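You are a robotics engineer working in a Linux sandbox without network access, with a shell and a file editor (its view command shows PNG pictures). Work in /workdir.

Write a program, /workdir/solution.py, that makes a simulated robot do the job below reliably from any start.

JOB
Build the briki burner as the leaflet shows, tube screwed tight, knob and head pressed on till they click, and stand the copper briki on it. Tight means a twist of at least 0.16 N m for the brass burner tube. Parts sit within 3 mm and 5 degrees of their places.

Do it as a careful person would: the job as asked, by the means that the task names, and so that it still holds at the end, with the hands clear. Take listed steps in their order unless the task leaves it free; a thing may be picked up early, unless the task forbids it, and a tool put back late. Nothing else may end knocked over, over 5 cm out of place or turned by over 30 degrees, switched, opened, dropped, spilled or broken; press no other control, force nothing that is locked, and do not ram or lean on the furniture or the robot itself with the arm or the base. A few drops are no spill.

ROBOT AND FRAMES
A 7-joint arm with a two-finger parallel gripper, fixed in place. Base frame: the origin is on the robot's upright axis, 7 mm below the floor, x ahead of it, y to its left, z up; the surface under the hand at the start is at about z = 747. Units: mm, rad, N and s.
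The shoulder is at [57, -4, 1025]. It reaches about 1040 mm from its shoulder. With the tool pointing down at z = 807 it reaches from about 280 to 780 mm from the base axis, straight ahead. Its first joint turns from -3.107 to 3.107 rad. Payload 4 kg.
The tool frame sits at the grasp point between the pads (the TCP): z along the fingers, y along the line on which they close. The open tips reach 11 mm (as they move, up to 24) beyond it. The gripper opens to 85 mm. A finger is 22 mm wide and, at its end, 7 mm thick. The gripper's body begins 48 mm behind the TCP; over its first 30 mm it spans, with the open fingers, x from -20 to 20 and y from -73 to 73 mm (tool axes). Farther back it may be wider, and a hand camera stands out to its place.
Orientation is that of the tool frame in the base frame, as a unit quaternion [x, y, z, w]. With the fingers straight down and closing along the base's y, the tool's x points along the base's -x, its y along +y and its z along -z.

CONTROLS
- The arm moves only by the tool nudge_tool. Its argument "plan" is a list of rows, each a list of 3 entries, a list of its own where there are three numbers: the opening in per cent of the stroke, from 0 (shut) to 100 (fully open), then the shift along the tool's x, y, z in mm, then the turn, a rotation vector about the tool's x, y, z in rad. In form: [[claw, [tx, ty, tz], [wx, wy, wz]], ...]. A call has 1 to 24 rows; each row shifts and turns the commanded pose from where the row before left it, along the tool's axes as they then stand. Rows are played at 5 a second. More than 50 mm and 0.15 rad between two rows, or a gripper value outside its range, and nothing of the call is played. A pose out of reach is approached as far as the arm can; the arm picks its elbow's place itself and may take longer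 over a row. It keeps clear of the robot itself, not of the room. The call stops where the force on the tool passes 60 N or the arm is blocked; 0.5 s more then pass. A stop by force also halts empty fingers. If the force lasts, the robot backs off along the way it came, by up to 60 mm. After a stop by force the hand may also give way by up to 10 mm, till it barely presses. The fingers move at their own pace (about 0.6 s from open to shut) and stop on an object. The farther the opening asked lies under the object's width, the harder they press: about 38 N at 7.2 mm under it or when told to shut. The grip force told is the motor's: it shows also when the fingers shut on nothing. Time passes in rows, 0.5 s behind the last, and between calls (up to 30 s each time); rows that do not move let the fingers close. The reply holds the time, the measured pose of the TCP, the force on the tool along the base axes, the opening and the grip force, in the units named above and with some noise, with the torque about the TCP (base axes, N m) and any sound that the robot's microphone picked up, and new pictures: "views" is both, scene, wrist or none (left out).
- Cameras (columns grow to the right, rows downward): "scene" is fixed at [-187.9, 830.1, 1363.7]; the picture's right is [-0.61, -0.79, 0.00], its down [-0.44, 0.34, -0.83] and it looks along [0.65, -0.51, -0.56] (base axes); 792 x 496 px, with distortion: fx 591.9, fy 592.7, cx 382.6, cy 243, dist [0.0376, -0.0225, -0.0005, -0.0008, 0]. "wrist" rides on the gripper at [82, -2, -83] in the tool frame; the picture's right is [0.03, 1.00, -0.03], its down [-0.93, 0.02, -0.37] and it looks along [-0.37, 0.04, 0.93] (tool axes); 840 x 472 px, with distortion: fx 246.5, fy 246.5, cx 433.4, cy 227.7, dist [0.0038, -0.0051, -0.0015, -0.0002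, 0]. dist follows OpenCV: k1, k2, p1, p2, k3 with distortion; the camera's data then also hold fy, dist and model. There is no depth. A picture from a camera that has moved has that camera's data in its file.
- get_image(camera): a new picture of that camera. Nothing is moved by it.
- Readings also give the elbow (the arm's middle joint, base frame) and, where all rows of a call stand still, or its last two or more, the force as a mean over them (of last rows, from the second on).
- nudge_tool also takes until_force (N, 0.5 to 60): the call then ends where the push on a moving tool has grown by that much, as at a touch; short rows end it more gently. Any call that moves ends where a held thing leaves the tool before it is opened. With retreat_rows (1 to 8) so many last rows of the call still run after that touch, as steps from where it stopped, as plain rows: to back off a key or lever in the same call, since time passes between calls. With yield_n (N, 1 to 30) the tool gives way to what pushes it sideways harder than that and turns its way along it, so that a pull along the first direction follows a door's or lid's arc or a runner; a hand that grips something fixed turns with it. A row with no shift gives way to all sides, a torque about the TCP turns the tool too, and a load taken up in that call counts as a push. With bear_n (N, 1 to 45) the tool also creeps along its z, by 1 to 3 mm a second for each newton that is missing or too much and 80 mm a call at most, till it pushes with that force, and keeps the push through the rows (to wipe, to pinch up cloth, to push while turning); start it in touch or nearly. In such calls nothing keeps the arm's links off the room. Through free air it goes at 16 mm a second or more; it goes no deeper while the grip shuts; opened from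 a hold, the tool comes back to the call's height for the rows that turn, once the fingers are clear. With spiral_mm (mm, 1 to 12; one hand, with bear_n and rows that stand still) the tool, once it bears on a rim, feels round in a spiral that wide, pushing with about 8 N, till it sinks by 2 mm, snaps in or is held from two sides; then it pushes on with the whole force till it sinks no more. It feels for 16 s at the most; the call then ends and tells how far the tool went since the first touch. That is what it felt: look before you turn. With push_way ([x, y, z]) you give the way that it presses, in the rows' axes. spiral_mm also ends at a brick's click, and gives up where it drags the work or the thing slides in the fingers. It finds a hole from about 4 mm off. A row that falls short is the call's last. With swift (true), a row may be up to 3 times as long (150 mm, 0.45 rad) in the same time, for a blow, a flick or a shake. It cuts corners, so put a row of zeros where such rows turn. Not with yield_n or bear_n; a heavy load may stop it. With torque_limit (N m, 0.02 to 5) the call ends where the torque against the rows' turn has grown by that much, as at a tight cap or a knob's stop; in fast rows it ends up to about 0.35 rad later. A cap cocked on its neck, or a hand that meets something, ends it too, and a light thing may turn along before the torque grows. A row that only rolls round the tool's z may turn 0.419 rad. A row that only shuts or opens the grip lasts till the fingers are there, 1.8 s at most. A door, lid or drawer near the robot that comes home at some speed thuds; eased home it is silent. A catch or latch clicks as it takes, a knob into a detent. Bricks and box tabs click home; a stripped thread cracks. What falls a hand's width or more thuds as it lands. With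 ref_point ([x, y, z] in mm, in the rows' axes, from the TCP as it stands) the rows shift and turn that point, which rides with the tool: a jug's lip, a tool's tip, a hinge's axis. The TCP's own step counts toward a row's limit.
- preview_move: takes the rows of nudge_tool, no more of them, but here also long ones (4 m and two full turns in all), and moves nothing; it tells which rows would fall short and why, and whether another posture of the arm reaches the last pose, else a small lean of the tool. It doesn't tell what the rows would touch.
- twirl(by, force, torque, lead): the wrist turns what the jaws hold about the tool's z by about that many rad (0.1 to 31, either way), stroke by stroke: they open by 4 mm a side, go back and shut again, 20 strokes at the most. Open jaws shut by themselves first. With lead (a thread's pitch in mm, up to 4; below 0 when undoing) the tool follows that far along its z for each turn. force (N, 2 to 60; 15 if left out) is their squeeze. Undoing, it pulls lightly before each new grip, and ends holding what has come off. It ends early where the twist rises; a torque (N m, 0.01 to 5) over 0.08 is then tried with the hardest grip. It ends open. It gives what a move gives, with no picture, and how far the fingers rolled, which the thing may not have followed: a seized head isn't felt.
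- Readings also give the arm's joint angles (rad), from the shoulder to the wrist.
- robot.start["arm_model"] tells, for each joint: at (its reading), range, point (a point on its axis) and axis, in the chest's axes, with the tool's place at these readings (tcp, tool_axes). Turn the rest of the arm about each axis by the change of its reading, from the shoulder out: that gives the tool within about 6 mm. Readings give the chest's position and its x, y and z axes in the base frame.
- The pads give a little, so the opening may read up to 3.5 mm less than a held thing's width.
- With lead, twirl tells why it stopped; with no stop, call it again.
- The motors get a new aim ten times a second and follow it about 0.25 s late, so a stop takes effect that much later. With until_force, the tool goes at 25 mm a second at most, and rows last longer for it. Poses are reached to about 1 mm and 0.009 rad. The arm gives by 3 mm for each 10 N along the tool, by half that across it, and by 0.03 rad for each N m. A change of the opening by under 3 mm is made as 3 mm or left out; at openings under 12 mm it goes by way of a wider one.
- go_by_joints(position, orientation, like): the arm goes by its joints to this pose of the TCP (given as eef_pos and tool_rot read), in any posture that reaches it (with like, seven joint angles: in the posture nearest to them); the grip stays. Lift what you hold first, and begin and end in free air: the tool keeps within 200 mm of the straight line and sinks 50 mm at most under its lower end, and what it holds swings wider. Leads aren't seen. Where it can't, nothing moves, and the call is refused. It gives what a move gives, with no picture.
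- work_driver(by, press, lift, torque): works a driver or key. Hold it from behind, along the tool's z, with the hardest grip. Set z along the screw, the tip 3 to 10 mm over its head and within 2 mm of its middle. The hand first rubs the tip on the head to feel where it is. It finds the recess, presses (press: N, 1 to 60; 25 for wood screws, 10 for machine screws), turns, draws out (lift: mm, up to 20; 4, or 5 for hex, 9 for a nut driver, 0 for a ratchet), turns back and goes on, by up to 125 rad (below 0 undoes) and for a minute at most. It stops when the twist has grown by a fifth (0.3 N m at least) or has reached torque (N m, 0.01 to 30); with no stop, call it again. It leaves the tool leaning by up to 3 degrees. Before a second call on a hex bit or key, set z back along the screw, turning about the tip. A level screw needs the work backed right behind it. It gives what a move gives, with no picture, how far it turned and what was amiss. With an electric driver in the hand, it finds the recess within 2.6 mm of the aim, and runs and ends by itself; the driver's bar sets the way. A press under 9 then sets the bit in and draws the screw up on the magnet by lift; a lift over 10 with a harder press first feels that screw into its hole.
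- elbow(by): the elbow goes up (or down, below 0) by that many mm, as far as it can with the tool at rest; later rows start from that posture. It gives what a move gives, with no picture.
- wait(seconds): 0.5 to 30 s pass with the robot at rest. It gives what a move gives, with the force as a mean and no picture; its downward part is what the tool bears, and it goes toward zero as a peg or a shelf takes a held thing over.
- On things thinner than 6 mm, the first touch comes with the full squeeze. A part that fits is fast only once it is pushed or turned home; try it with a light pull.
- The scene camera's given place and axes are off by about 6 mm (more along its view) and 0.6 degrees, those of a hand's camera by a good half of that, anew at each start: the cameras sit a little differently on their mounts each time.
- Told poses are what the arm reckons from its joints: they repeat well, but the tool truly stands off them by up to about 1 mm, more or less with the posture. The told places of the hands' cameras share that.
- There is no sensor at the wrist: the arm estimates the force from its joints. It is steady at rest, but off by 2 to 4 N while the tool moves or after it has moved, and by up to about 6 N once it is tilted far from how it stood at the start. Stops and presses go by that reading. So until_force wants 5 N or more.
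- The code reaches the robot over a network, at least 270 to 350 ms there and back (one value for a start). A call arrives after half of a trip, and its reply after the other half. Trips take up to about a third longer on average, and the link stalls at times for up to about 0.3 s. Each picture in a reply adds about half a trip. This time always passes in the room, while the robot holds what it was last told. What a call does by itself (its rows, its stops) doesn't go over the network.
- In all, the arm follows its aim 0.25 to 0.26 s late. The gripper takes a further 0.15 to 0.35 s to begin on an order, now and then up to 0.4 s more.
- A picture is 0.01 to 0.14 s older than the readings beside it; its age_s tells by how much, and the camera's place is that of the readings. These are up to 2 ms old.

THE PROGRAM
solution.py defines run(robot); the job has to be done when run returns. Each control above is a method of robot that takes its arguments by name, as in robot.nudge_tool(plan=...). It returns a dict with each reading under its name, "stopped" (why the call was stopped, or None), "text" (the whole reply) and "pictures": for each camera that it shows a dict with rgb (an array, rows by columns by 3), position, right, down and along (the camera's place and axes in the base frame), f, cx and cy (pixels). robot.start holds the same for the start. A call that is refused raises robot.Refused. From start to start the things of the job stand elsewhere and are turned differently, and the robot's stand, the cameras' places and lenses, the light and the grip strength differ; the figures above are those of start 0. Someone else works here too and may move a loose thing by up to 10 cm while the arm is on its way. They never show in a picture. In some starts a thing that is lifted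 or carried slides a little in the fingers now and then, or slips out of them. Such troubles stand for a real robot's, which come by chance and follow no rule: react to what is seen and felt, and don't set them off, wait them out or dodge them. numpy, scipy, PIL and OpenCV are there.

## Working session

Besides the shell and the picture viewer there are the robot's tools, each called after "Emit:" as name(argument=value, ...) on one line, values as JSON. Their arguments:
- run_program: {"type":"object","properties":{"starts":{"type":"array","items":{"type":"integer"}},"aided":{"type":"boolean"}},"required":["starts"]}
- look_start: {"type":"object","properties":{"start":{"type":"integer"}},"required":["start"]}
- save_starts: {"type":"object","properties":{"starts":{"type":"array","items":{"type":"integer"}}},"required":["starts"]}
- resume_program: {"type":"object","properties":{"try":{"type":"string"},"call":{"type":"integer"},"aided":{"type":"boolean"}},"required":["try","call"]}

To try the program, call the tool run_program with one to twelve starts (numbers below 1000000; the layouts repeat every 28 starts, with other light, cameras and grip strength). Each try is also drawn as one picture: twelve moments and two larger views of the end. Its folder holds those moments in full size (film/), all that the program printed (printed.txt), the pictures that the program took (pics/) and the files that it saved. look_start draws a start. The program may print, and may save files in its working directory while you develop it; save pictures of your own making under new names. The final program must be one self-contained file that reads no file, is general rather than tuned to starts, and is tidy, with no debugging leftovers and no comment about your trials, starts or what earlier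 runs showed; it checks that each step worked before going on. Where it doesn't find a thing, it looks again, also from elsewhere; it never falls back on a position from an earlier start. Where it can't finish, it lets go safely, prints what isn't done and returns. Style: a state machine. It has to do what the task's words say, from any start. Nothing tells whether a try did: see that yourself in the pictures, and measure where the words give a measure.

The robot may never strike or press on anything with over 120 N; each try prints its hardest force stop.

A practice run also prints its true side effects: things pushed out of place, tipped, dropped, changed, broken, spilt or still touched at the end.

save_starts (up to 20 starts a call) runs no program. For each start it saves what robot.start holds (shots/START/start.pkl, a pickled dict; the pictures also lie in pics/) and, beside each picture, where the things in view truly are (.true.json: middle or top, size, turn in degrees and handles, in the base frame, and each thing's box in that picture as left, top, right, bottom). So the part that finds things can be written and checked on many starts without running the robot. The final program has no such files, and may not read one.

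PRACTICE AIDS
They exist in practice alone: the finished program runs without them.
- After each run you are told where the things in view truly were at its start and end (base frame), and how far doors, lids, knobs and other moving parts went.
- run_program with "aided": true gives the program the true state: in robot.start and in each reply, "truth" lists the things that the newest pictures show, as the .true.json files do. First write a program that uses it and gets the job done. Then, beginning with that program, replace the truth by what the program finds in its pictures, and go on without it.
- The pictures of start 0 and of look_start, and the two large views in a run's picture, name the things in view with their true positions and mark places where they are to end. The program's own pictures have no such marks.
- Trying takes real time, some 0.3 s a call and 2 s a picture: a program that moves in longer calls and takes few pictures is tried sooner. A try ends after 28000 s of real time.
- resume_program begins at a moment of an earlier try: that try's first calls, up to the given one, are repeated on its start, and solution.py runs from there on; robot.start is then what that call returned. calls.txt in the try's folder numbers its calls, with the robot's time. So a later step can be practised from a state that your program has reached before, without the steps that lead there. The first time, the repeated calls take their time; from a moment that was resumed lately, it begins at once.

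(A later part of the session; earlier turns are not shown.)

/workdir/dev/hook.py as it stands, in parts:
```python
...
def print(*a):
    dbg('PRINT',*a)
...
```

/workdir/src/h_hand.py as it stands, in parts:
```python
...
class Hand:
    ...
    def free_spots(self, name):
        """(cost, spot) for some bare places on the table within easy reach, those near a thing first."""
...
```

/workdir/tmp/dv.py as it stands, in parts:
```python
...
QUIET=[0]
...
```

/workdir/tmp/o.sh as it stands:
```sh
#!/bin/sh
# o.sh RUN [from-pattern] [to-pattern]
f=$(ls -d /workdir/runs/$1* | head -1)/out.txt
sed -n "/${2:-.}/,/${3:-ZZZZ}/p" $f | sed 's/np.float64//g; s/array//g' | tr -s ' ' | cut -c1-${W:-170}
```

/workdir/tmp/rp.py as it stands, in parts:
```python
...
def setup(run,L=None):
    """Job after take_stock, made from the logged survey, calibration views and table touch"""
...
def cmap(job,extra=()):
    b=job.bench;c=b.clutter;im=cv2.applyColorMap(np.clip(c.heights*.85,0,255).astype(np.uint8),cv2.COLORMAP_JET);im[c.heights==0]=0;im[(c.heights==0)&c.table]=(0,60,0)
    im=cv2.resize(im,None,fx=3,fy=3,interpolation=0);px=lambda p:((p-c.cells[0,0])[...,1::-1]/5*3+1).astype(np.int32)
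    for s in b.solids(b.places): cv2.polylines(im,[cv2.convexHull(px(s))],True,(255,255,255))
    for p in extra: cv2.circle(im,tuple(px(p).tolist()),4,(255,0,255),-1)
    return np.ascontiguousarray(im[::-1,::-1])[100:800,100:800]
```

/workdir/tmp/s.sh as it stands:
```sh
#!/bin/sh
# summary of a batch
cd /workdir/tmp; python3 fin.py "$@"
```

Emit:
run_program(starts=[85,86,87,88,89,90,91,92,93,94,95,96], aided=true)

```text
start 85: the program ran to its end; ended at 606 s after 281 calls; force stops 0; side effects: burner tube on the floor; picture: runs/034_start85/film.png
truly, at the start (base frame, mm): blue burner tank middle [495.0, 357.0, 768.0], turned -21.0 degrees; steel wind shield middle [461.0, 621.0, 742.0], turned -132.0 degrees; black pot support middle [640.0, 157.0, 784.0], turned -9.0 degrees; black pot support middle [646.0, 194.0, 784.0], turned -9.0 degrees; black pot support middle [651.0, 231.0, 784.0], turned -9.0 degrees; copper briki middle [847.0, 307.0, 783.0], turned -98.0 degrees; black valve knob middle [495.0, 521.0, 744.0], turned -3.0 degrees; brass burner tube middle [610.0, 431.0, 746.0], turned -96.0 degrees; brass burner head middle [536.0, 200.0, 744.0], turned -139.0 degrees; pepper mill middle [366.0, 496.0, 825.0], turned 101.0 degrees; brass thumb nut middle [154.0, 618.0, 744.0], turned -81.0 degrees; blue trough lid middle [347.0, 646.0, 750.0], turned 48.0 degrees; brass thumb nut middle [89.0, 734.0, 744.0], turned -8.0 degrees
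truly, at the end (base frame, mm): blue burner tank middle [495.0, 357.0, 768.0], turned -21.0 degrees; steel wind shield middle [461.0, 621.0, 742.0], turned -132.0 degrees; black pot support middle [640.0, 157.0, 784.0], turned -9.0 degrees; black pot support middle [646.0, 194.0, 784.0], turned -9.0 degrees; black pot support middle [651.0, 231.0, 784.0], turned -9.0 degrees; copper briki middle [847.0, 307.0, 783.0], turned -98.0 degrees; black valve knob middle [480.0, 315.0, 789.0], turned -9.0 degrees; brass burner tube middle [-170.0, 497.0, 6.0], turned -147.0 degrees; brass burner head middle [536.0, 200.0, 744.0], turned -139.0 degrees; pepper mill middle [366.0, 496.0, 825.0], turned 101.0 degrees; blue trough lid middle [347.0, 646.0, 750.0], turned 48.0 degrees; batter sieve middle [325.0, 758.0, 746.0], turned 44.0 degrees; batter trough middle [255.0, 787.0, 756.0], turned 44.0 degrees; nozzle bar middle [205.0, 871.0, 751.0], turned 32.0 degrees; bar rest middle [205.0, 871.0, 741.0], turned -58.0 degrees; tumbler middle [505.0, 847.0, 781.0], turned -145.0 degrees

start 86: the program ran to its end; ended at 605 s after 245 calls; force stops 0; side effects: none; picture: runs/034_start86/film.png
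truly, at the start (base frame, mm): blue burner tank middle [579.0, 355.0, 775.0], turned -37.0 degrees; steel wind shield middle [407.0, 479.0, 748.0], turned 59.0 degrees; black pot support middle [554.0, 181.0, 791.0], turned -59.0 degrees; black pot support middle [587.0, 201.0, 791.0], turned -59.0 degrees; black pot support middle [620.0, 220.0, 791.0], turned -59.0 degrees; copper briki middle [730.0, 119.0, 790.0], turned -145.0 degrees; black valve knob middle [671.0, 412.0, 750.0], turned 73.0 degrees; brass burner tube middle [479.0, 280.0, 752.0], turned -141.0 degrees; brass burner head middle [537.0, 74.0, 750.0], turned -81.0 degrees; tumbler middle [350.0, 334.0, 786.0], turned 144.0 degrees; small parts block middle [595.0, 187.0, 753.0], turned -59.0 degrees; blue trough lid middle [371.0, 574.0, 755.0], turned 40.0 degrees
truly, at the end (base frame, mm): blue burner tank middle [580.0, 355.0, 775.0], turned -37.0 degrees; steel wind shield middle [579.0, 355.0, 846.0], turned 136.0 degrees; black pot support middle [603.0, 386.0, 827.0], turned 53.0 degrees; black pot support middle [594.0, 320.0, 827.0], turned -67.0 degrees; black pot support middle [542.0, 360.0, 827.0], turned 173.0 degrees; copper briki middle [595.0, 318.0, 920.0], turned -66.0 degrees; black valve knob middle [552.0, 318.0, 796.0], turned 83.0 degrees; brass burner tube middle [580.0, 355.0, 825.0], turned -63.0 degrees

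start 87: the program ran to its end; ended at 924 s after 355 calls; force stops 0; side effects: none; picture: runs/034_start87/film.png
truly, at the start (base frame, mm): blue burner tank middle [398.0, 257.0, 784.0], turned 22.0 degrees; steel wind shield middle [570.0, 392.0, 756.0], turned 168.0 degrees; black pot support middle [698.0, 164.0, 802.0], turned 161.0 degrees; black pot support middle [684.0, 126.0, 802.0], turned 161.0 degrees; black pot support middle [671.0, 87.0, 802.0], turned 161.0 degrees; copper briki middle [541.0, 177.0, 801.0], turned 36.0 degrees; black valve knob middle [344.0, 464.0, 757.0], turned 1.0 degrees; brass burner tube middle [310.0, 405.0, 760.0], turned -147.0 degrees; brass burner head middle [532.0, 530.0, 757.0], turned 67.0 degrees; green coffee pack middle [493.0, -306.0, 769.0], turned -101.0 degrees; small parts block middle [669.0, 131.0, 761.0], turned 161.0 degrees
truly, at the end (base frame, mm): blue burner tank middle [397.0, 257.0, 784.0], turned 19.0 degrees; steel wind shield middle [398.0, 257.0, 860.0], turned -49.0 degrees; black pot support middle [437.0, 249.0, 839.0], turned -11.0 degrees; black pot support middle [370.0, 226.0, 839.0], turned -131.0 degrees; black pot support middle [385.0, 295.0, 839.0], turned 109.0 degrees; copper briki middle [438.0, 250.0, 938.0], turned -12.0 degrees; black valve knob middle [413.0, 211.0, 806.0], turned -38.0 degrees

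start 88: the program ran to its end; ended at 615 s after 248 calls; force stops 0; side effects: none; picture: runs/034_start88/film.png
truly, at the start (base frame, mm): blue burner tank middle [468.0, 478.0, 780.0], turned -119.0 degrees; steel wind shield middle [381.0, 600.0, 754.0], turned -56.0 degrees; black pot support middle [644.0, 242.0, 796.0], turned -101.0 degrees; black pot support middle [681.0, 234.0, 796.0], turned -101.0 degrees; black pot support middle [719.0, 227.0, 796.0], turned -101.0 degrees; copper briki middle [550.0, 361.0, 795.0], turned -148.0 degrees; black valve knob middle [223.0, 525.0, 755.0], turned -85.0 degrees; brass burner tube middle [456.0, 272.0, 758.0], turned 158.0 degrees; brass burner head middle [366.0, 406.0, 755.0], turned 64.0 degrees; small parts block middle [678.0, 219.0, 758.0], turned -101.0 degrees; green coffee pack middle [501.0, -271.0, 772.0], turned -22.0 degrees
truly, at the end (base frame, mm): blue burner tank middle [469.0, 477.0, 780.0], turned -124.0 degrees; steel wind shield middle [469.0, 476.0, 851.0], turned -136.0 degrees; black pot support middle [435.0, 461.0, 832.0], turned -154.0 degrees; black pot support middle [472.0, 515.0, 832.0], turned 86.0 degrees; black pot support middle [500.0, 455.0, 832.0], turned -34.0 degrees; copper briki middle [433.0, 461.0, 924.0], turned -156.0 degrees; black valve knob middle [431.0, 503.0, 801.0], turned 165.0 degrees; brass burner tube middle [469.0, 477.0, 830.0], turned -17.0 degrees; brass burner head middle [469.0, 477.0, 856.0], turned 74.0 degrees

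start 89: the program ran to its end; ended at 686 s after 272 calls; force stops 0; side effects: none; picture: runs/034_start89/film.png
truly, at the start (base frame, mm): blue burner tank middle [539.0, 345.0, 771.0], turned 147.0 degrees; steel wind shield middle [348.0, 359.0, 743.0], turned 171.0 degrees; black pot support middle [541.0, 155.0, 788.0], turned -46.0 degrees; black pot support middle [570.0, 182.0, 788.0], turned -46.0 degrees; black pot support middle [598.0, 210.0, 788.0], turned -46.0 degrees; copper briki middle [759.0, 150.0, 787.0], turned -73.0 degrees; black valve knob middle [504.0, 78.0, 745.0], turned 75.0 degrees; brass burner tube middle [503.0, 214.0, 748.0], turned 65.0 degrees; brass burner head middle [437.0, 165.0, 745.0], turned 84.0 degrees; small parts block middle [581.0, 171.0, 748.0], turned -46.0 degrees
truly, at the end (base frame, mm): blue burner tank middle [536.0, 342.0, 771.0], turned 134.0 degrees; steel wind shield middle [536.0, 342.0, 845.0], turned 125.0 degrees; black pot support middle [507.0, 314.0, 825.0], turned -136.0 degrees; black pot support middle [527.0, 381.0, 825.0], turned 103.0 degrees; copper briki middle [526.0, 381.0, 922.0], turned 104.0 degrees; black valve knob middle [571.0, 375.0, 793.0], turned 89.0 degrees; brass burner tube middle [536.0, 342.0, 824.0], turned 32.0 degrees; brass burner head middle [536.0, 342.0, 850.0], turned 69.0 degrees

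start 90: the program ran to its end; ended at 872 s after 342 calls; force stops 0; side effects: none; picture: runs/034_start90/film.png
truly, at the start (base frame, mm): blue burner tank middle [609.0, 334.0, 767.0], turned 118.0 degrees; steel wind shield middle [413.0, 478.0, 739.0], turned -58.0 degrees; black pot support middle [607.0, 138.0, 785.0], turned -40.0 degrees; black pot support middle [634.0, 169.0, 785.0], turned -40.0 degrees; black pot support middle [660.0, 201.0, 785.0], turned -40.0 degrees; copper briki middle [790.0, 242.0, 784.0], turned -49.0 degrees; black valve knob middle [369.0, 384.0, 740.0], turned 87.0 degrees; brass burner tube middle [707.0, 445.0, 743.0], turned 130.0 degrees; brass burner head middle [509.0, 203.0, 740.0], turned 179.0 degrees; small parts block middle [646.0, 159.0, 744.0], turned -40.0 degrees
truly, at the end (base frame, mm): blue burner tank middle [596.0, 328.0, 767.0], turned 119.0 degrees; steel wind shield middle [597.0, 328.0, 843.0], turned -137.0 degrees; black pot support middle [561.0, 308.0, 823.0], turned -151.0 degrees; black pot support middle [632.0, 307.0, 823.0], turned -31.0 degrees; black pot support middle [597.0, 368.0, 823.0], turned 89.0 degrees; copper briki middle [597.0, 370.0, 922.0], turned 90.0 degrees; black valve knob middle [639.0, 352.0, 789.0], turned 71.0 degrees; brass burner tube middle [596.0, 328.0, 821.0], turned 157.0 degrees; brass burner head middle [596.0, 328.0, 849.0], turned 175.0 degrees

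start 91: the program ran to its end; ended at 694 s after 276 calls; force stops 0; side effects: none; picture: runs/034_start91/film.png
truly, at the start (base frame, mm): blue burner tank middle [442.0, 230.0, 768.0], turned 152.0 degrees; steel wind shield middle [381.0, 528.0, 740.0], turned 61.0 degrees; black pot support middle [647.0, 271.0, 786.0], turned -103.0 degrees; black pot support middle [687.0, 261.0, 786.0], turned -103.0 degrees; black pot support middle [727.0, 252.0, 786.0], turned -103.0 degrees; copper briki middle [584.0, 60.0, 785.0], turned -177.0 degrees; black valve knob middle [492.0, 485.0, 742.0], turned -62.0 degrees; brass burner tube middle [562.0, 338.0, 745.0], turned -50.0 degrees; brass burner head middle [279.0, 339.0, 742.0], turned 5.0 degrees; small parts block middle [683.0, 245.0, 745.0], turned -103.0 degrees; pepper mill middle [793.0, -70.0, 822.0], turned -161.0 degrees
truly, at the end (base frame, mm): blue burner tank middle [441.0, 230.0, 768.0], turned 140.0 degrees; steel wind shield middle [442.0, 230.0, 845.0], turned 140.0 degrees; black pot support middle [482.0, 222.0, 825.0], turned -10.0 degrees; black pot support middle [415.0, 198.0, 824.0], turned -130.0 degrees; black pot support middle [427.0, 268.0, 825.0], turned 110.0 degrees; copper briki middle [428.0, 270.0, 924.0], turned 108.0 degrees; black valve knob middle [473.0, 267.0, 791.0], turned -90.0 degrees; brass burner tube middle [441.0, 230.0, 823.0], turned 4.0 degrees; brass burner head middle [441.0, 230.0, 850.0], turned -20.0 degrees

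start 92: the program ran to its end; ended at 653 s after 276 calls; force stops 0; side effects: none; picture: runs/034_start92/film.png
truly, at the start (base frame, mm): blue burner tank middle [424.0, 516.0, 768.0], turned 77.0 degrees; steel wind shield middle [313.0, 265.0, 742.0], turned -113.0 degrees; black pot support middle [413.0, 165.0, 785.0], turned -39.0 degrees; black pot support middle [438.0, 195.0, 785.0], turned -39.0 degrees; black pot support middle [462.0, 225.0, 785.0], turned -39.0 degrees; copper briki middle [662.0, 308.0, 784.0], turned 10.0 degrees; black valve knob middle [548.0, 375.0, 743.0], turned 130.0 degrees; brass burner tube middle [305.0, 426.0, 746.0], turned 47.0 degrees; brass burner head middle [357.0, 332.0, 743.0], turned 32.0 degrees; brass thumb nut middle [21.0, 533.0, 743.0], turned -48.0 degrees; brass thumb nut middle [-13.0, 586.0, 743.0], turned -54.0 degrees; batter sieve middle [199.0, 627.0, 744.0], turned 59.0 degrees; blue trough lid middle [267.0, 602.0, 749.0], turned 59.0 degrees; batter trough middle [135.0, 702.0, 759.0], turned 47.0 degrees; brass nozzle middle [-63.0, 710.0, 765.0], turned -43.0 degrees; nozzle bar middle [77.0, 757.0, 750.0], turned 47.0 degrees
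truly, at the end (base frame, mm): blue burner tank middle [424.0, 516.0, 768.0], turned 77.0 degrees; steel wind shield middle [424.0, 516.0, 840.0], turned -97.0 degrees; black pot support middle [435.0, 479.0, 821.0], turned -73.0 degrees; black pot support middle [387.0, 524.0, 821.0], turned 167.0 degrees; black pot support middle [451.0, 543.0, 821.0], turned 47.0 degrees; copper briki middle [451.0, 546.0, 914.0], turned 47.0 degrees; black valve knob middle [469.0, 505.0, 789.0], turned -166.0 degrees; brass burner tube middle [424.0, 516.0, 819.0], turned 40.0 degrees; brass burner head middle [424.0, 516.0, 844.0], turned 49.0 degrees

start 93: the program ran to its end; ended at 938 s after 353 calls; force stops 0; side effects: none; picture: runs/034_start93/film.png
truly, at the start (base frame, mm): blue burner tank middle [470.0, 186.0, 783.0], turned 122.0 degrees; steel wind shield middle [290.0, 342.0, 757.0], turned -96.0 degrees; black pot support middle [610.0, 144.0, 799.0], turned -54.0 degrees; black pot support middle [641.0, 167.0, 799.0], turned -54.0 degrees; black pot support middle [672.0, 189.0, 799.0], turned -54.0 degrees; copper briki middle [790.0, 78.0, 798.0], turned 37.0 degrees; black valve knob middle [354.0, 430.0, 758.0], turned -11.0 degrees; brass burner tube middle [602.0, 327.0, 761.0], turned 128.0 degrees; brass burner head middle [486.0, 372.0, 758.0], turned -143.0 degrees; small parts block middle [650.0, 154.0, 761.0], turned -54.0 degrees
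truly, at the end (base frame, mm): blue burner tank middle [469.0, 186.0, 783.0], turned 121.0 degrees; steel wind shield middle [470.0, 186.0, 853.0], turned -126.0 degrees; black pot support middle [437.0, 167.0, 835.0], turned -149.0 degrees; black pot support middle [502.0, 167.0, 834.0], turned -29.0 degrees; black pot support middle [469.0, 224.0, 834.0], turned 90.0 degrees; copper briki middle [469.0, 226.0, 926.0], turned 91.0 degrees; black valve knob middle [508.0, 209.0, 804.0], turned -40.0 degrees; brass burner tube middle [469.0, 186.0, 833.0], turned 16.0 degrees; brass burner head middle [469.0, 186.0, 858.0], turned -157.0 degrees

start 94: the program ran to its end; ended at 641 s after 252 calls; force stops 0; side effects: none; picture: runs/034_start94/film.png
truly, at the start (base frame, mm): blue burner tank middle [493.0, 406.0, 775.0], turned -40.0 degrees; steel wind shield middle [297.0, 568.0, 749.0], turned -51.0 degrees; black pot support middle [506.0, 223.0, 792.0], turned -35.0 degrees; black pot support middle [527.0, 254.0, 792.0], turned -35.0 degrees; black pot support middle [549.0, 285.0, 792.0], turned -35.0 degrees; copper briki middle [689.0, 336.0, 791.0], turned 167.0 degrees; black valve knob middle [603.0, 444.0, 751.0], turned 58.0 degrees; brass burner tube middle [407.0, 331.0, 753.0], turned -154.0 degrees; brass burner head middle [296.0, 334.0, 751.0], turned 8.0 degrees; small parts block middle [540.0, 245.0, 754.0], turned -35.0 degrees
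truly, at the end (base frame, mm): blue burner tank middle [492.0, 405.0, 775.0], turned -72.0 degrees; steel wind shield middle [492.0, 405.0, 846.0], turned -80.0 degrees; black pot support middle [528.0, 416.0, 827.0], turned 18.0 degrees; black pot support middle [464.0, 431.0, 827.0], turned 138.0 degrees; black pot support middle [484.0, 368.0, 827.0], turned -102.0 degrees; copper briki middle [484.0, 367.0, 918.0], turned -103.0 degrees; black valve knob middle [449.0, 391.0, 796.0], turned 45.0 degrees

start 95: the program ran to its end; ended at 588 s after 239 calls; force stops 1, the hardest at 60 N; side effects: none; picture: runs/034_start95/film.png
truly, at the start (base frame, mm): blue burner tank middle [643.0, 294.0, 768.0], turned -53.0 degrees; steel wind shield middle [524.0, 490.0, 741.0], turned -157.0 degrees; black pot support middle [622.0, 28.0, 785.0], turned -77.0 degrees; black pot support middle [661.0, 37.0, 785.0], turned -77.0 degrees; black pot support middle [700.0, 46.0, 785.0], turned -77.0 degrees; copper briki middle [793.0, 89.0, 784.0], turned 132.0 degrees; black valve knob middle [549.0, 234.0, 742.0], turned 22.0 degrees; brass burner tube middle [836.0, 218.0, 745.0], turned 134.0 degrees; brass burner head middle [574.0, 181.0, 742.0], turned -44.0 degrees; blue trough lid middle [376.0, 497.0, 748.0], turned 49.0 degrees; small parts block middle [665.0, 21.0, 746.0], turned -77.0 degrees
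truly, at the end (base frame, mm): blue burner tank middle [643.0, 294.0, 768.0], turned -53.0 degrees; steel wind shield middle [643.0, 294.0, 842.0], turned -150.0 degrees; black pot support middle [606.0, 309.0, 823.0], turned 157.0 degrees; black pot support middle [648.0, 254.0, 822.0], turned -83.0 degrees; black pot support middle [674.0, 318.0, 822.0], turned 37.0 degrees; copper briki middle [645.0, 253.0, 919.0], turned -87.0 degrees; black valve knob middle [605.0, 265.0, 790.0], turned -16.0 degrees; brass burner tube middle [643.0, 294.0, 821.0], turned -73.0 degrees; brass burner head middle [643.0, 294.0, 847.0], turned -52.0 degrees

start 96: the program ran to its end; ended at 579 s after 235 calls; force stops 0; side effects: none; picture: runs/034_start96/film.png
truly, at the start (base frame, mm): blue burner tank middle [563.0, 319.0, 769.0], turned 47.0 degrees; steel wind shield middle [455.0, 488.0, 742.0], turned 5.0 degrees; black pot support middle [727.0, 217.0, 786.0], turned -133.0 degrees; black pot support middle [755.0, 191.0, 786.0], turned -133.0 degrees; black pot support middle [784.0, 164.0, 786.0], turned -133.0 degrees; copper briki middle [641.0, 97.0, 785.0], turned 22.0 degrees; black valve knob middle [460.0, 390.0, 744.0], turned -66.0 degrees; brass burner tube middle [246.0, 453.0, 746.0], turned -62.0 degrees; brass burner head middle [362.0, 426.0, 744.0], turned -13.0 degrees; small parts block middle [744.0, 179.0, 747.0], turned -133.0 degrees
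truly, at the end (base frame, mm): blue burner tank middle [563.0, 319.0, 769.0], turned 43.0 degrees; steel wind shield middle [562.0, 319.0, 842.0], turned -12.0 degrees; black pot support middle [551.0, 282.0, 822.0], turned -107.0 degrees; black pot support middle [536.0, 347.0, 822.0], turned 133.0 degrees; black pot support middle [601.0, 328.0, 822.0], turned 13.0 degrees; copper briki middle [602.0, 329.0, 917.0], turned 13.0 degrees; black valve knob middle [594.0, 284.0, 791.0], turned -37.0 degrees; brass burner tube middle [563.0, 319.0, 821.0], turned 89.0 degrees; brass burner head middle [563.0, 319.0, 846.0], turned -46.0 degrees
```

```bash
cd /workdir; tmp/s.sh 034 | cut -c1-260
```

```text
034_start85 L1 t606 F15 snaps1 ref0 briki off357.6 yaw-47 tilt0 dz 1 -803 -95 -98 -35,-35,-35 -126
     1 tube: it slipped out of the fingers
     1 tube: there is no way to take it
     3 tube: it slipped out of the fingers
     1 heard: thud, thud, thud
     1 Not done: tube, shield, head, support 1, support 2, support 3, briki.
034_start86 L2 t605 F41 snaps2 ref0 briki off1.4 yaw1 tilt0 dz 0 0 -1 -1 -1,-1,-1 -1
034_start87 L3 t924 F33 snaps2 ref2 briki off1.7 yaw-1 tilt0 dz 1 1 0 0 -1,-1,-1 -0
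     2 tube: it slipped out of the fingers
     1 support 1: it slipped out of the fingers
034_start88 L4 t615 F24 snaps2 ref0 briki off0.0 yaw-2 tilt0 dz 1 1 -0 1 -0,-0,-0 0
     1 shield: it is no longer where it was seen
034_start89 L5 t686 F36 snaps2 ref1 briki off0.9 yaw0 tilt0 dz -0 0 -1 -0 -0,-1,-1 -0
034_start90 L6 t872 F25 snaps2 ref0 briki off1.2 yaw1 tilt0 dz 1 1 -0 -0 -1,0,-1 -1
     1 tube: it did not go into its seat
     1 support 3: it did not go into its seat
     1 support 3: it is not in its place
     1 heard: thud
     1 briki: it slipped out of the fingers
034_start91 L7 t694 F22 snaps2 ref0 briki off0.6 yaw-2 tilt0 dz 0 1 -0 -0 0,-1,-1 -0
034_start92 L8 t653 F33 snaps2 ref1 briki off1.0 yaw0 tilt0 dz 0 1 -0 0 -1,-1,-1 0
     1 knob: it is no longer where it was seen
034_start93 L9 t938 F24 snaps2 ref0 briki off1.1 yaw0 tilt0 dz 1 1 0 1 0,0,0 0
     2 briki: it slipped out of the fingers
     2 briki: it is no longer where it was seen
034_start94 L10 t641 F32 snaps2 ref1 briki off0.8 yaw-1 tilt0 dz 0 -0 -1 -0 -1,0,-1 -1
     1 briki: it is no longer where it was seen
034_start95 L11 t588 F26 snaps2 ref0 briki off0.2 yaw-4 tilt0 dz 1 1 -1 -0 -0,-1,-1 -0
     1 tube: it slipped out of the fingers
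034_start96 L12 t579 F25 snaps2 ref0 briki off1.0 yaw0 tilt0 dz 0 1 -0 0 -1,-1,-1 0
```

```bash
cd /workdir; W=190 tmp/o.sh 034_start85 "STATE choose tube" "thud" | grep -v "swing\|^ *| *the commanded" | head -130
```

```text
STATE choose tube
grasp inf None
grasp 2.23 ('1.18', ([ 0.44, 1.07, 0. , 1.19, -0.72, 0.8 , -1.61]))
STATE approach tube
 #41 grip<approach t130 [478.8, 315.4, 856.9] F [1.2, 0.2, 1.7] w 36.9 q3 -0.02
sight tube [ 1.76 0.17 0. -0.01] q 0.77 in 0.98 shown 1.00 ERR [ 0.4 1.5 -0. ] 0.0 tilt 98
 #43 go<move<approach t138 [610.6, 417.7, 809.1] F [0.3, 0.4, -0.5] w 36.9 q3 -0.01
sight tube [ 0.02 -0.87 0. -0. ] q 0.88 in 0.97 shown 1.00 ERR [ 0.4 0.6 -0. ] -0.0 tilt 98
STATE pick tube
 #44 go<move<pick t139 [610.1, 417.5, 799.1] F [0.5, 0.5, -0.1] w 36.9 q3 -0.01
 #45 go<feel<pick {'until_force': 10} t142 [610.3, 416.5, 764.2] F [-0.3, 0.9, 1.2] w 36.9 q3 -0.03
 #46 grip<pick t144 [610.3, 416.5, 764.5] F [-0.1, 0.8, 1.5] w 19.6 q3 -0.03
 #47 go<move<rise t146 [610.0, 416.6, 809.2] F [-0.7, 1.1, -1.1] w 0.0 q3 -0.01
 | stopped in row 4: the held thing left the tool; the commanded pose is now the measured one
PRINT tube: it slipped out of the fingers
STATE recover tube
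 #48 grip<recover t147 [610.1, 416.6, 809.2] F [-0.9, 1.3, -1.3] w 0.0 q3 -0.01
 #49 go<move<rise t149 [609.4, 416.9, 858.8] F [-0.7, 1.1, -2.3] w 0.0 q3 0.02
STATE find tube
spot tube [([548.0, 457.0, 750.0], 98, 0.61), ([552.0, 446.0, 735.0], 0, 0.27)] ERR [-0.6 0.6 -0. ] -83.8 tilt 98
spot tube [([548.0, 457.0, 750.0], 98, 0.59)] ERR [-0.5 0.5 -0. ] -83.2 tilt 98
STATE choose tube
grasp inf None
grasp inf None
grasp inf None
PRINT tube: there is no way to take it
STATE recover tube
 #52 go<move<rise t163 [553.1, 440.0, 982.5] F [-0.4, 1.0, -1.1] w 0.0 q3 -0.04
STATE find tube
spot tube [([548.0, 456.0, 750.0], 98, 0.43), ([551.0, 446.0, 735.0], 0, 0.29)] ERR [ 0.2 0. -0. ] -81.3 tilt 98
spot tube [([548.0, 456.0, 750.0], 98, 0.47), ([551.0, 445.0, 735.0], 0, 0.25)] ERR [ 0.2 0. -0. ] -81.3 tilt 98
spot tube [([548.0, 456.0, 750.0], 98, 0.57)] ERR [ 0.2 0.5 -0. ] -81.1 tilt 98
STATE choose tube
grasp inf None
grasp inf None
grasp 5.18 ('2.36', ([ 0.99, 1.47, 0. , 0.28, 0.57, 1.71, -2.3 ]))
STATE approach tube
 #56 grip<approach t186 [556.9, 435.9, 932.2] F [-0.6, 0.4, -0.8] w 36.9 q3 0.02
sight tube [ 0.99 -0.57 0. -0.03] q 0.67 in 0.98 shown 1.00 ERR [ 0.4 -0.3 -0. ] -82.8 tilt 98
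 #58 go<move<approach t192 [548.1, 437.4, 811.0] F [1.1, 1.3, 0.9] w 36.9 q3 0.06
sight tube [-0.44 -0.21 0. 0.01] q 0.63 in 0.98 shown 1.00 ERR [ 0.2 -0.5 -0. ] -82.3 tilt 98
STATE pick tube
 #59 go<move<pick t193 [550.0, 440.9, 800.7] F [0.8, 0.6, 0.2] w 36.9 q3 0.06
 #60 go<feel<pick {'until_force': 10} t196 [550.4, 440.7, 765.5] F [0.3, 2.0, 2.1] w 36.9 q3 0.06
 #61 grip<pick t198 [550.4, 441.0, 766.7] F [0.6, 1.9, 3.6] w 22.8 q3 0.06
 #62 go<move<rise t200 [549.1, 439.0, 810.9] F [0.1, 2.0, -0.7] w 22.8 q3 0.07
STATE carry tube
 #63 go<move<travel t203 [531.9, 415.6, 1010.3] F [1.4, 2.5, -0.3] w 22.8 q3 -0.03
 #65 go<move<travel t208 [256.2, 501.6, 868.2] F [0.6, 3.5, -1.0] w 19.6 q3 0.04
STATE lower tube
 #66 go<feel<lower {'until_force': 9} t212 [256.5, 501.2, 787.3] F [1.2, 2.1, 2.1] w 19.6 q3 0.05
 #67 go<feel<lower {'until_force': 7.0} t213 [256.5, 501.4, 780.9] F [0.9, 1.6, 2.0] w 19.6 q3 0.05
 #68 go<feel<lower {'until_force': 7.0} t216 [256.6, 502.0, 769.1] F [-0.6, 1.7, 2.6] w 19.6 q3 0.04
 | stopped in row 8: the force on the tool changed by as much as was asked; the commanded pose now lies on the row's line, as far along as the tool got
 #69 go<feel<lower {'until_force': 7.0} t217 [256.2, 501.8, 769.0] F [-0.7, 1.8, 1.2] w 19.6 q3 0.04
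 | stopped in row 4: the force on the tool changed by as much as was asked; the commanded pose now lies on the row's line, as far along as the tool got
height 2.4 entry 0.0
 TRUE tube [-4.01 -0.07 -1.29] tilt 96 vs 98 w 19.6
STATE release tube
 #70 grip<release t219 [256.7, 501.0, 769.3] F [-0.9, 2.4, 0.8] w 24.4 q3 0.04
 #71 go<move<rise t220 [255.9, 500.8, 819.6] F [-0.6, 2.3, 0.5] w 24.4 q3 0.04
STATE find tube
 #72 go<move<travel t221 [255.8, 500.8, 838.9] F [0.0, 1.6, 1.1] w 24.4 q3 0.04
spot tube [([242.0, 511.0, 750.0], 98, 0.7)] ERR [-0.7 -0.6 -0. ] -68.8 tilt 98
spot tube [([241.0, 512.0, 750.0], 98, 0.79)] ERR [-0.7 -0.3 -0. ] -68.3 tilt 98
STATE choose tube
grasp inf None
grasp inf None
grasp 1.08 ('1.83', ([1.25, 0.88, 0. , 1.48, 0.15, 0.83, 1.09]))
STATE approach tube
 #75 grip<approach t238 [254.6, 500.2, 932.2] F [-0.6, 0.9, -1.3] w 36.4 q3 -0.03
 #76 go<move<travel t240 [262.2, 493.3, 871.4] F [1.2, 1.8, 0.6] w 36.4 q3 0.00
sight tube [ 0.09 0.59 0. -0. ] q 0.93 in 0.98 shown 1.00 ERR [-0.7 0.3 -0. ] -68.5 tilt 98
 #77 go<move<approach t242 [261.9, 494.5, 806.2] F [2.0, 1.1, 1.9] w 36.4 q3 0.02
sight tube [-0.35 -0.22 0. 0.01] q 0.90 in 0.98 shown 1.00 ERR [-0.9 0.2 -0. ] -67.9 tilt 98
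STATE pick tube
 #78 go<move<pick t243 [261.2, 494.6, 796.1] F [2.0, 1.3, 1.5] w 36.4 q3 0.02
 #79 go<feel<pick {'until_force': 10} t246 [262.3, 493.8, 761.1] F [0.3, 2.1, 1.3] w 36.4 q3 0.01
 #80 grip<pick t248 [262.3, 493.9, 761.3] F [0.4, 1.9, 1.7] w 19.6 q3 0.01
 #81 go<move<rise t250 [262.3, 494.5, 807.2] F [0.4, 0.0, -1.4] w 19.2 q3 0.00
STATE carry tube
 #82 go<move<travel t251 [268.2, 495.3, 863.5] F [-0.8, 0.3, -1.8] w 19.2 q3 0.02
STATE lower tube
 #83 go<feel<lower {'until_force': 9} t255 [268.2, 495.0, 780.1] F [0.9, 0.7, 1.1] w 19.2 q3 0.01
 #84 go<feel<lower {'until_force': 7.0} t256 [268.3, 495.3, 774.3] F [0.1, 1.2, 1.8] w 19.2 q3 0.01
 #85 go<feel<lower {'until_force': 7.0} t259 [268.6, 496.1, 761.4] F [1.4, 0.5, 2.2] w 19.2 q3 0.01
 | stopped in row 8: the force on the tool changed by as much as was asked; the commanded pose now lies on the row's line, as far along as the tool got
height 0.1 entry 0.0
 TRUE tube [-0.71 0.25 0.17] tilt 97 vs 98 w 19.2
STATE release tube
 #86 grip<release t260 [268.2, 495.4, 761.5] F [1.3, 0.4, 1.6] w 24.8 q3 0.01
 #87 go<move<rise t262 [268.0, 494.9, 811.4] F [0.2, 1.5, 0.9] w 24.8 q3 -0.01
STATE find tube
STATE survey tube
 #88 go<move<survey t265 [267.4, 493.8, 1064.6] F [0.5, 1.1, -0.1] w 24.8 q3 -0.03
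STATE take_stock tube
spot drum (([494.16, 356.82, 734.76]), (0.6055131540700098))
tank [ 0.29 -0.03 0. 0.01] q 1.00 n 203 shown 0.89 ERR [-0.6 -0.2 0. ] 0.1 tilt 0
tank [ 0.29 -0.03 0. 0. ] q 1.00 n 203 shown 0.89 ERR [-0.6 -0.2 0. ] 0.1 tilt 0
spot block [([659.0, 192.0, 735.0], 0, 0.64), ([659.0, 192.0, 735.0], 0, 0.64), ([659.0, 192.0, 735.0], 0, 0.61)] 
slots [0.93 0.9 0.94]
spot briki [([851.0, 345.0, 735.0], 0, 0.65), ([851.0, 345.0, 735.0], 0, 0.56)] ERR [-1.5 0.2 0.3] 0.7 tilt 0
spot head [([535.0, 201.0, 735.0], 0, 0.85)] ERR [-1.2 0.6 -0.4] 0.0 tilt 0
spot shield [([460.0, 621.0, 735.0], 0, 0.86)] ERR [-0.7 -0.2 0.2] 0.0 tilt 0
spot tube [([247.0, 515.0, 750.0], 98, 0.65)] ERR [-1.5 0.7 -0. ] -74.0 tilt 98
STATE choose tube
grasp inf None
grasp inf None
grasp 1.35 ('1.70', ([ 1.16, 0.86, 0. , 1.52, -0.02, 0.76, 1.26]))
STATE approach tube
 #95 grip<approach t303 [157.4, 457.7, 1073.1] F [-0.7, 0.9, -0.3] w 36.9 q3 -0.01
sight tube [ 0.74 -0.79 0. -0. ] q 0.94 in 0.98 shown 1.00 ERR [-0.8 -0.2 -0. ] -74.1 tilt 98
 #97 go<move<approach t309 [270.2, 494.8, 805.9] F [-1.5, -0.4, 0.9] w 36.9 q3 -0.06
sight tube [ 0.09 0.64 0. -0. ] q 0.91 in 0.98 shown 1.00 ERR [-0.7 0.4 -0. ] -74.1 tilt 98
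STATE pick tube
 #98 go<move<pick t311 [269.9, 494.9, 795.4] F [-1.2, 0.2, 1.7] w 36.9 q3 -0.04
 #99 go<feel<pick {'until_force': 10} t314 [269.6, 495.5, 760.3] F [1.0, 0.2, 2.0] w 36.9 q3 -0.04
 #100 grip<pick t315 [269.7, 495.6, 760.7] F [1.2, 0.2, 2.2] w 19.2 q3 -0.04
 #101 go<move<rise t317 [269.6, 495.1, 805.8] F [0.4, 1.7, 0.0] w 19.2 q3 -0.05
STATE carry tube
 #102 go<move<travel t318 [269.1, 494.0, 862.7] F [-0.6, 2.8, -0.6] w 19.2 q3 -0.04
STATE lower tube
 #103 go<feel<lower {'until_force': 9} t322 [269.5, 494.9, 780.3] F [1.0, 0.1, 0.2] w 19.2 q3 -0.05
 #104 go<feel<lower {'until_force': 7.0} t324 [269.6, 495.0, 774.9] F [0.8, 0.8, 1.1] w 19.2 q3 -0.05
 #105 go<feel<lower {'until_force': 7.0} t326 [269.5, 495.1, 760.9] F [-1.0, 0.4, 0.1] w 19.2 q3 -0.06
 | stopped in row 8: the force on the tool changed by as much as was asked; the commanded pose now lies on the row's line, as far along as the tool got
height 0.2 entry 0.0
 TRUE tube [-0.67 0.47 0.17] tilt 98 vs 98 w 19.2
STATE release tube
 #106 grip<release t328 [269.5, 495.1, 760.9] F [-1.1, 0.6, 0.3] w 25.2 q3 -0.06
```

```bash
cd /workdir; W=170 tmp/o.sh 034_start85 "#106 grip" "thud" | grep "STATE \(ch\|fi\)\|grasp [0-9]\|spot tube\|PRINT\|TRUE\|grip<pick\|rise\|heard" | head -60; cd tmp; python3 - <<'E'
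from rp import *
QUIET[0]=1
job,L,P,V=setup('034_start85');b=job.bench
fs=job.hand.free_spots('tube');print([(round(c,2),s.round()[:2]) for c,s in fs])
cv2.imwrite('a.jpg',cmap(job,[s for c,s in fs]))
E
```

```text
 #107 go<move<rise t330 [269.4, 493.9, 810.6] F [-1.0, 1.9, -0.7] w 25.2 q3 -0.07
STATE find tube
spot tube [([246.0, 512.0, 750.0], 98, 0.68)] ERR [ 0.6 0.1 -0. ] -66.7 tilt 97
spot tube [([246.0, 512.0, 750.0], 98, 0.69)] ERR [ 0.1 0.5 -0. ] -66.4 tilt 97
STATE choose tube
grasp 1.37 ('1.70', ([ 1.16, 0.86, 0. , 1.53, -0.02, 0.75, 1.31]))
 #116 grip<pick t354 [268.0, 493.7, 761.3] F [-2.2, 1.9, 0.5] w 19.2 q3 -0.05
 #117 go<move<rise t356 [267.9, 493.2, 806.1] F [-0.8, 0.9, -1.7] w 19.2 q3 -0.06
 TRUE tube [-0.78 0.26 -0.23] tilt 97 vs 98 w 19.2
 #124 go<move<rise t369 [269.6, 493.8, 810.7] F [-0.3, -0.3, 0.1] w 24.8 q3 -0.07
STATE find tube
spot tube [([248.0, 513.0, 750.0], 98, 0.69)] ERR [-0.2 -0.2 -0. ] -67.1 tilt 97
spot tube [([248.0, 513.0, 750.0], 98, 0.63), ([255.0, 506.0, 735.0], 0, 0.25)] ERR [-0.4 -0.1 -0. ] -66.9 tilt 97
STATE choose tube
grasp 1.39 ('1.70', ([ 1.16, 0.86, 0. , 1.52, -0.02, 0.75, 1.28]))
 #133 grip<pick t394 [268.6, 494.6, 760.8] F [1.0, -0.9, 2.1] w 19.2 q3 -0.04
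 #134 go<move<rise t396 [268.9, 494.5, 806.5] F [-0.5, 0.8, -1.4] w 19.2 q3 -0.05
 TRUE tube [0.03 0.11 0.08] tilt 97 vs 98 w 19.2
 #140 go<move<rise t408 [268.9, 494.0, 810.8] F [-1.0, 1.0, -2.2] w 24.8 q3 -0.07
STATE find tube
spot tube [([248.0, 513.0, 750.0], 98, 0.69)] ERR [ 0.6 0.3 -0. ] -66.4 tilt 97
spot tube [([248.0, 513.0, 750.0], 98, 0.72)] ERR [ 0.2 0.4 -0. ] -66.4 tilt 97
STATE choose tube
grasp 1.36 ('1.70', ([ 1.16, 0.86, 0. , 1.52, -0.02, 0.75, 1.27]))
 #149 grip<pick t433 [269.4, 494.4, 760.5] F [1.2, 1.4, 2.0] w 19.2 q3 -0.05
 #150 go<move<rise t434 [268.5, 494.1, 805.9] F [0.4, 0.1, -2.4] w 19.2 q3 -0.04
 TRUE tube [-1.35 0.07 -0.13] tilt 97 vs 98 w 19.2
 #156 go<move<rise t447 [269.3, 494.5, 810.9] F [-0.3, -0.5, -1.0] w 24.8 q3 -0.06
STATE find tube
spot tube [([248.0, 513.0, 750.0], 98, 0.69), ([256.0, 506.0, 735.0], 0, 0.3)] ERR [ 0.4 0. -0. ] -66.8 tilt 97
spot tube [([247.0, 513.0, 750.0], 98, 0.72)] ERR [ 0.2 0.1 -0. ] -66.8 tilt 97
STATE choose tube
grasp 1.38 ('1.70', ([ 1.16, 0.86, 0. , 1.52, -0.02, 0.75, 1.28]))
 #165 grip<pick t472 [269.1, 495.2, 760.9] F [-0.5, 1.0, 2.3] w 19.2 q3 -0.04
 #166 go<move<rise t473 [268.5, 495.5, 806.1] F [-1.0, 1.4, -1.7] w 19.2 q3 -0.05
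PRINT tube: it slipped out of the fingers
 #169 go<move<rise t478 [269.2, 494.3, 912.8] F [-0.5, 0.2, -0.3] w 0.0 q3 -0.07
STATE find tube
spot tube [([235.0, 511.0, 750.0], 98, 0.53)] ERR [-1.7 1.7 -0. ] -50.9 tilt 98
STATE choose tube
grasp 1.39 ('1.83', ([1.26, 0.88, 0. , 1.5 , 0.16, 0.81, 1.22]))
 #182 grip<pick t530 [260.1, 494.7, 761.5] F [0.2, 0.0, 2.2] w 19.2 q3 -0.03
 #183 go<move<rise t532 [259.4, 494.8, 806.8] F [0.0, 0.7, -1.0] w 19.2 q3 -0.02
 TRUE tube [-1.26 -0.47 0.24] tilt 97 vs 98 w 19.2
 #189 go<move<rise t545 [268.6, 494.7, 811.4] F [-1.1, 1.7, 0.8] w 25.2 q3 0.00
STATE find tube
spot tube [([249.0, 511.0, 750.0], 98, 0.62)] ERR [ 0.6 -0.5 -0. ] -44.8 tilt 98
spot tube [([248.0, 512.0, 750.0], 98, 0.73)] ERR [-0.6 0. -0. ] -45.9 tilt 98
STATE choose tube
grasp 1.49 ('1.83', ([1.23, 0.89, 0. , 1.47, 0.15, 0.84, 1.09]))
 #197 grip<pick t568 [268.4, 493.8, 762.0] F [0.5, -1.3, 2.7] w 19.2 q3 0.01
 #198 go<move<rise t569 [268.6, 493.7, 806.7] F [-0.3, 1.0, 0.8] w 0.0 q3 0.00
PRINT tube: it slipped out of the fingers
 #200 go<move<rise t572 [268.7, 493.1, 856.4] F [-0.2, 0.5, 1.3] w 0.0 q3 -0.01
STATE find tube
spot tube [([252.0, 499.0, 750.0], 98, 0.61)] ERR [-0.1 0.2 -0. ] 60.2 tilt 98
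spot tube [([253.0, 498.0, 750.0], 98, 0.69)] ERR [-0.1 -0.3 -0. ] 59.9 tilt 98
STATE choose tube
grasp 1.59 ('1.83', ([1.23, 0.83, 0. , 1.6 , 0.21, 0.7 , 1.05]))
 #208 grip<pick t595 [272.9, 480.5, 763.5] F [0.4, 2.0, 3.4] w 19.2 q3 0.04
[(np.float64(0.77), array([611., 305.])), (np.float64(0.97), array([367., 407.])), (np.float64(1.02), array([688.,  55.])), (np.float64(1.05), array([262., 500.]))]
```

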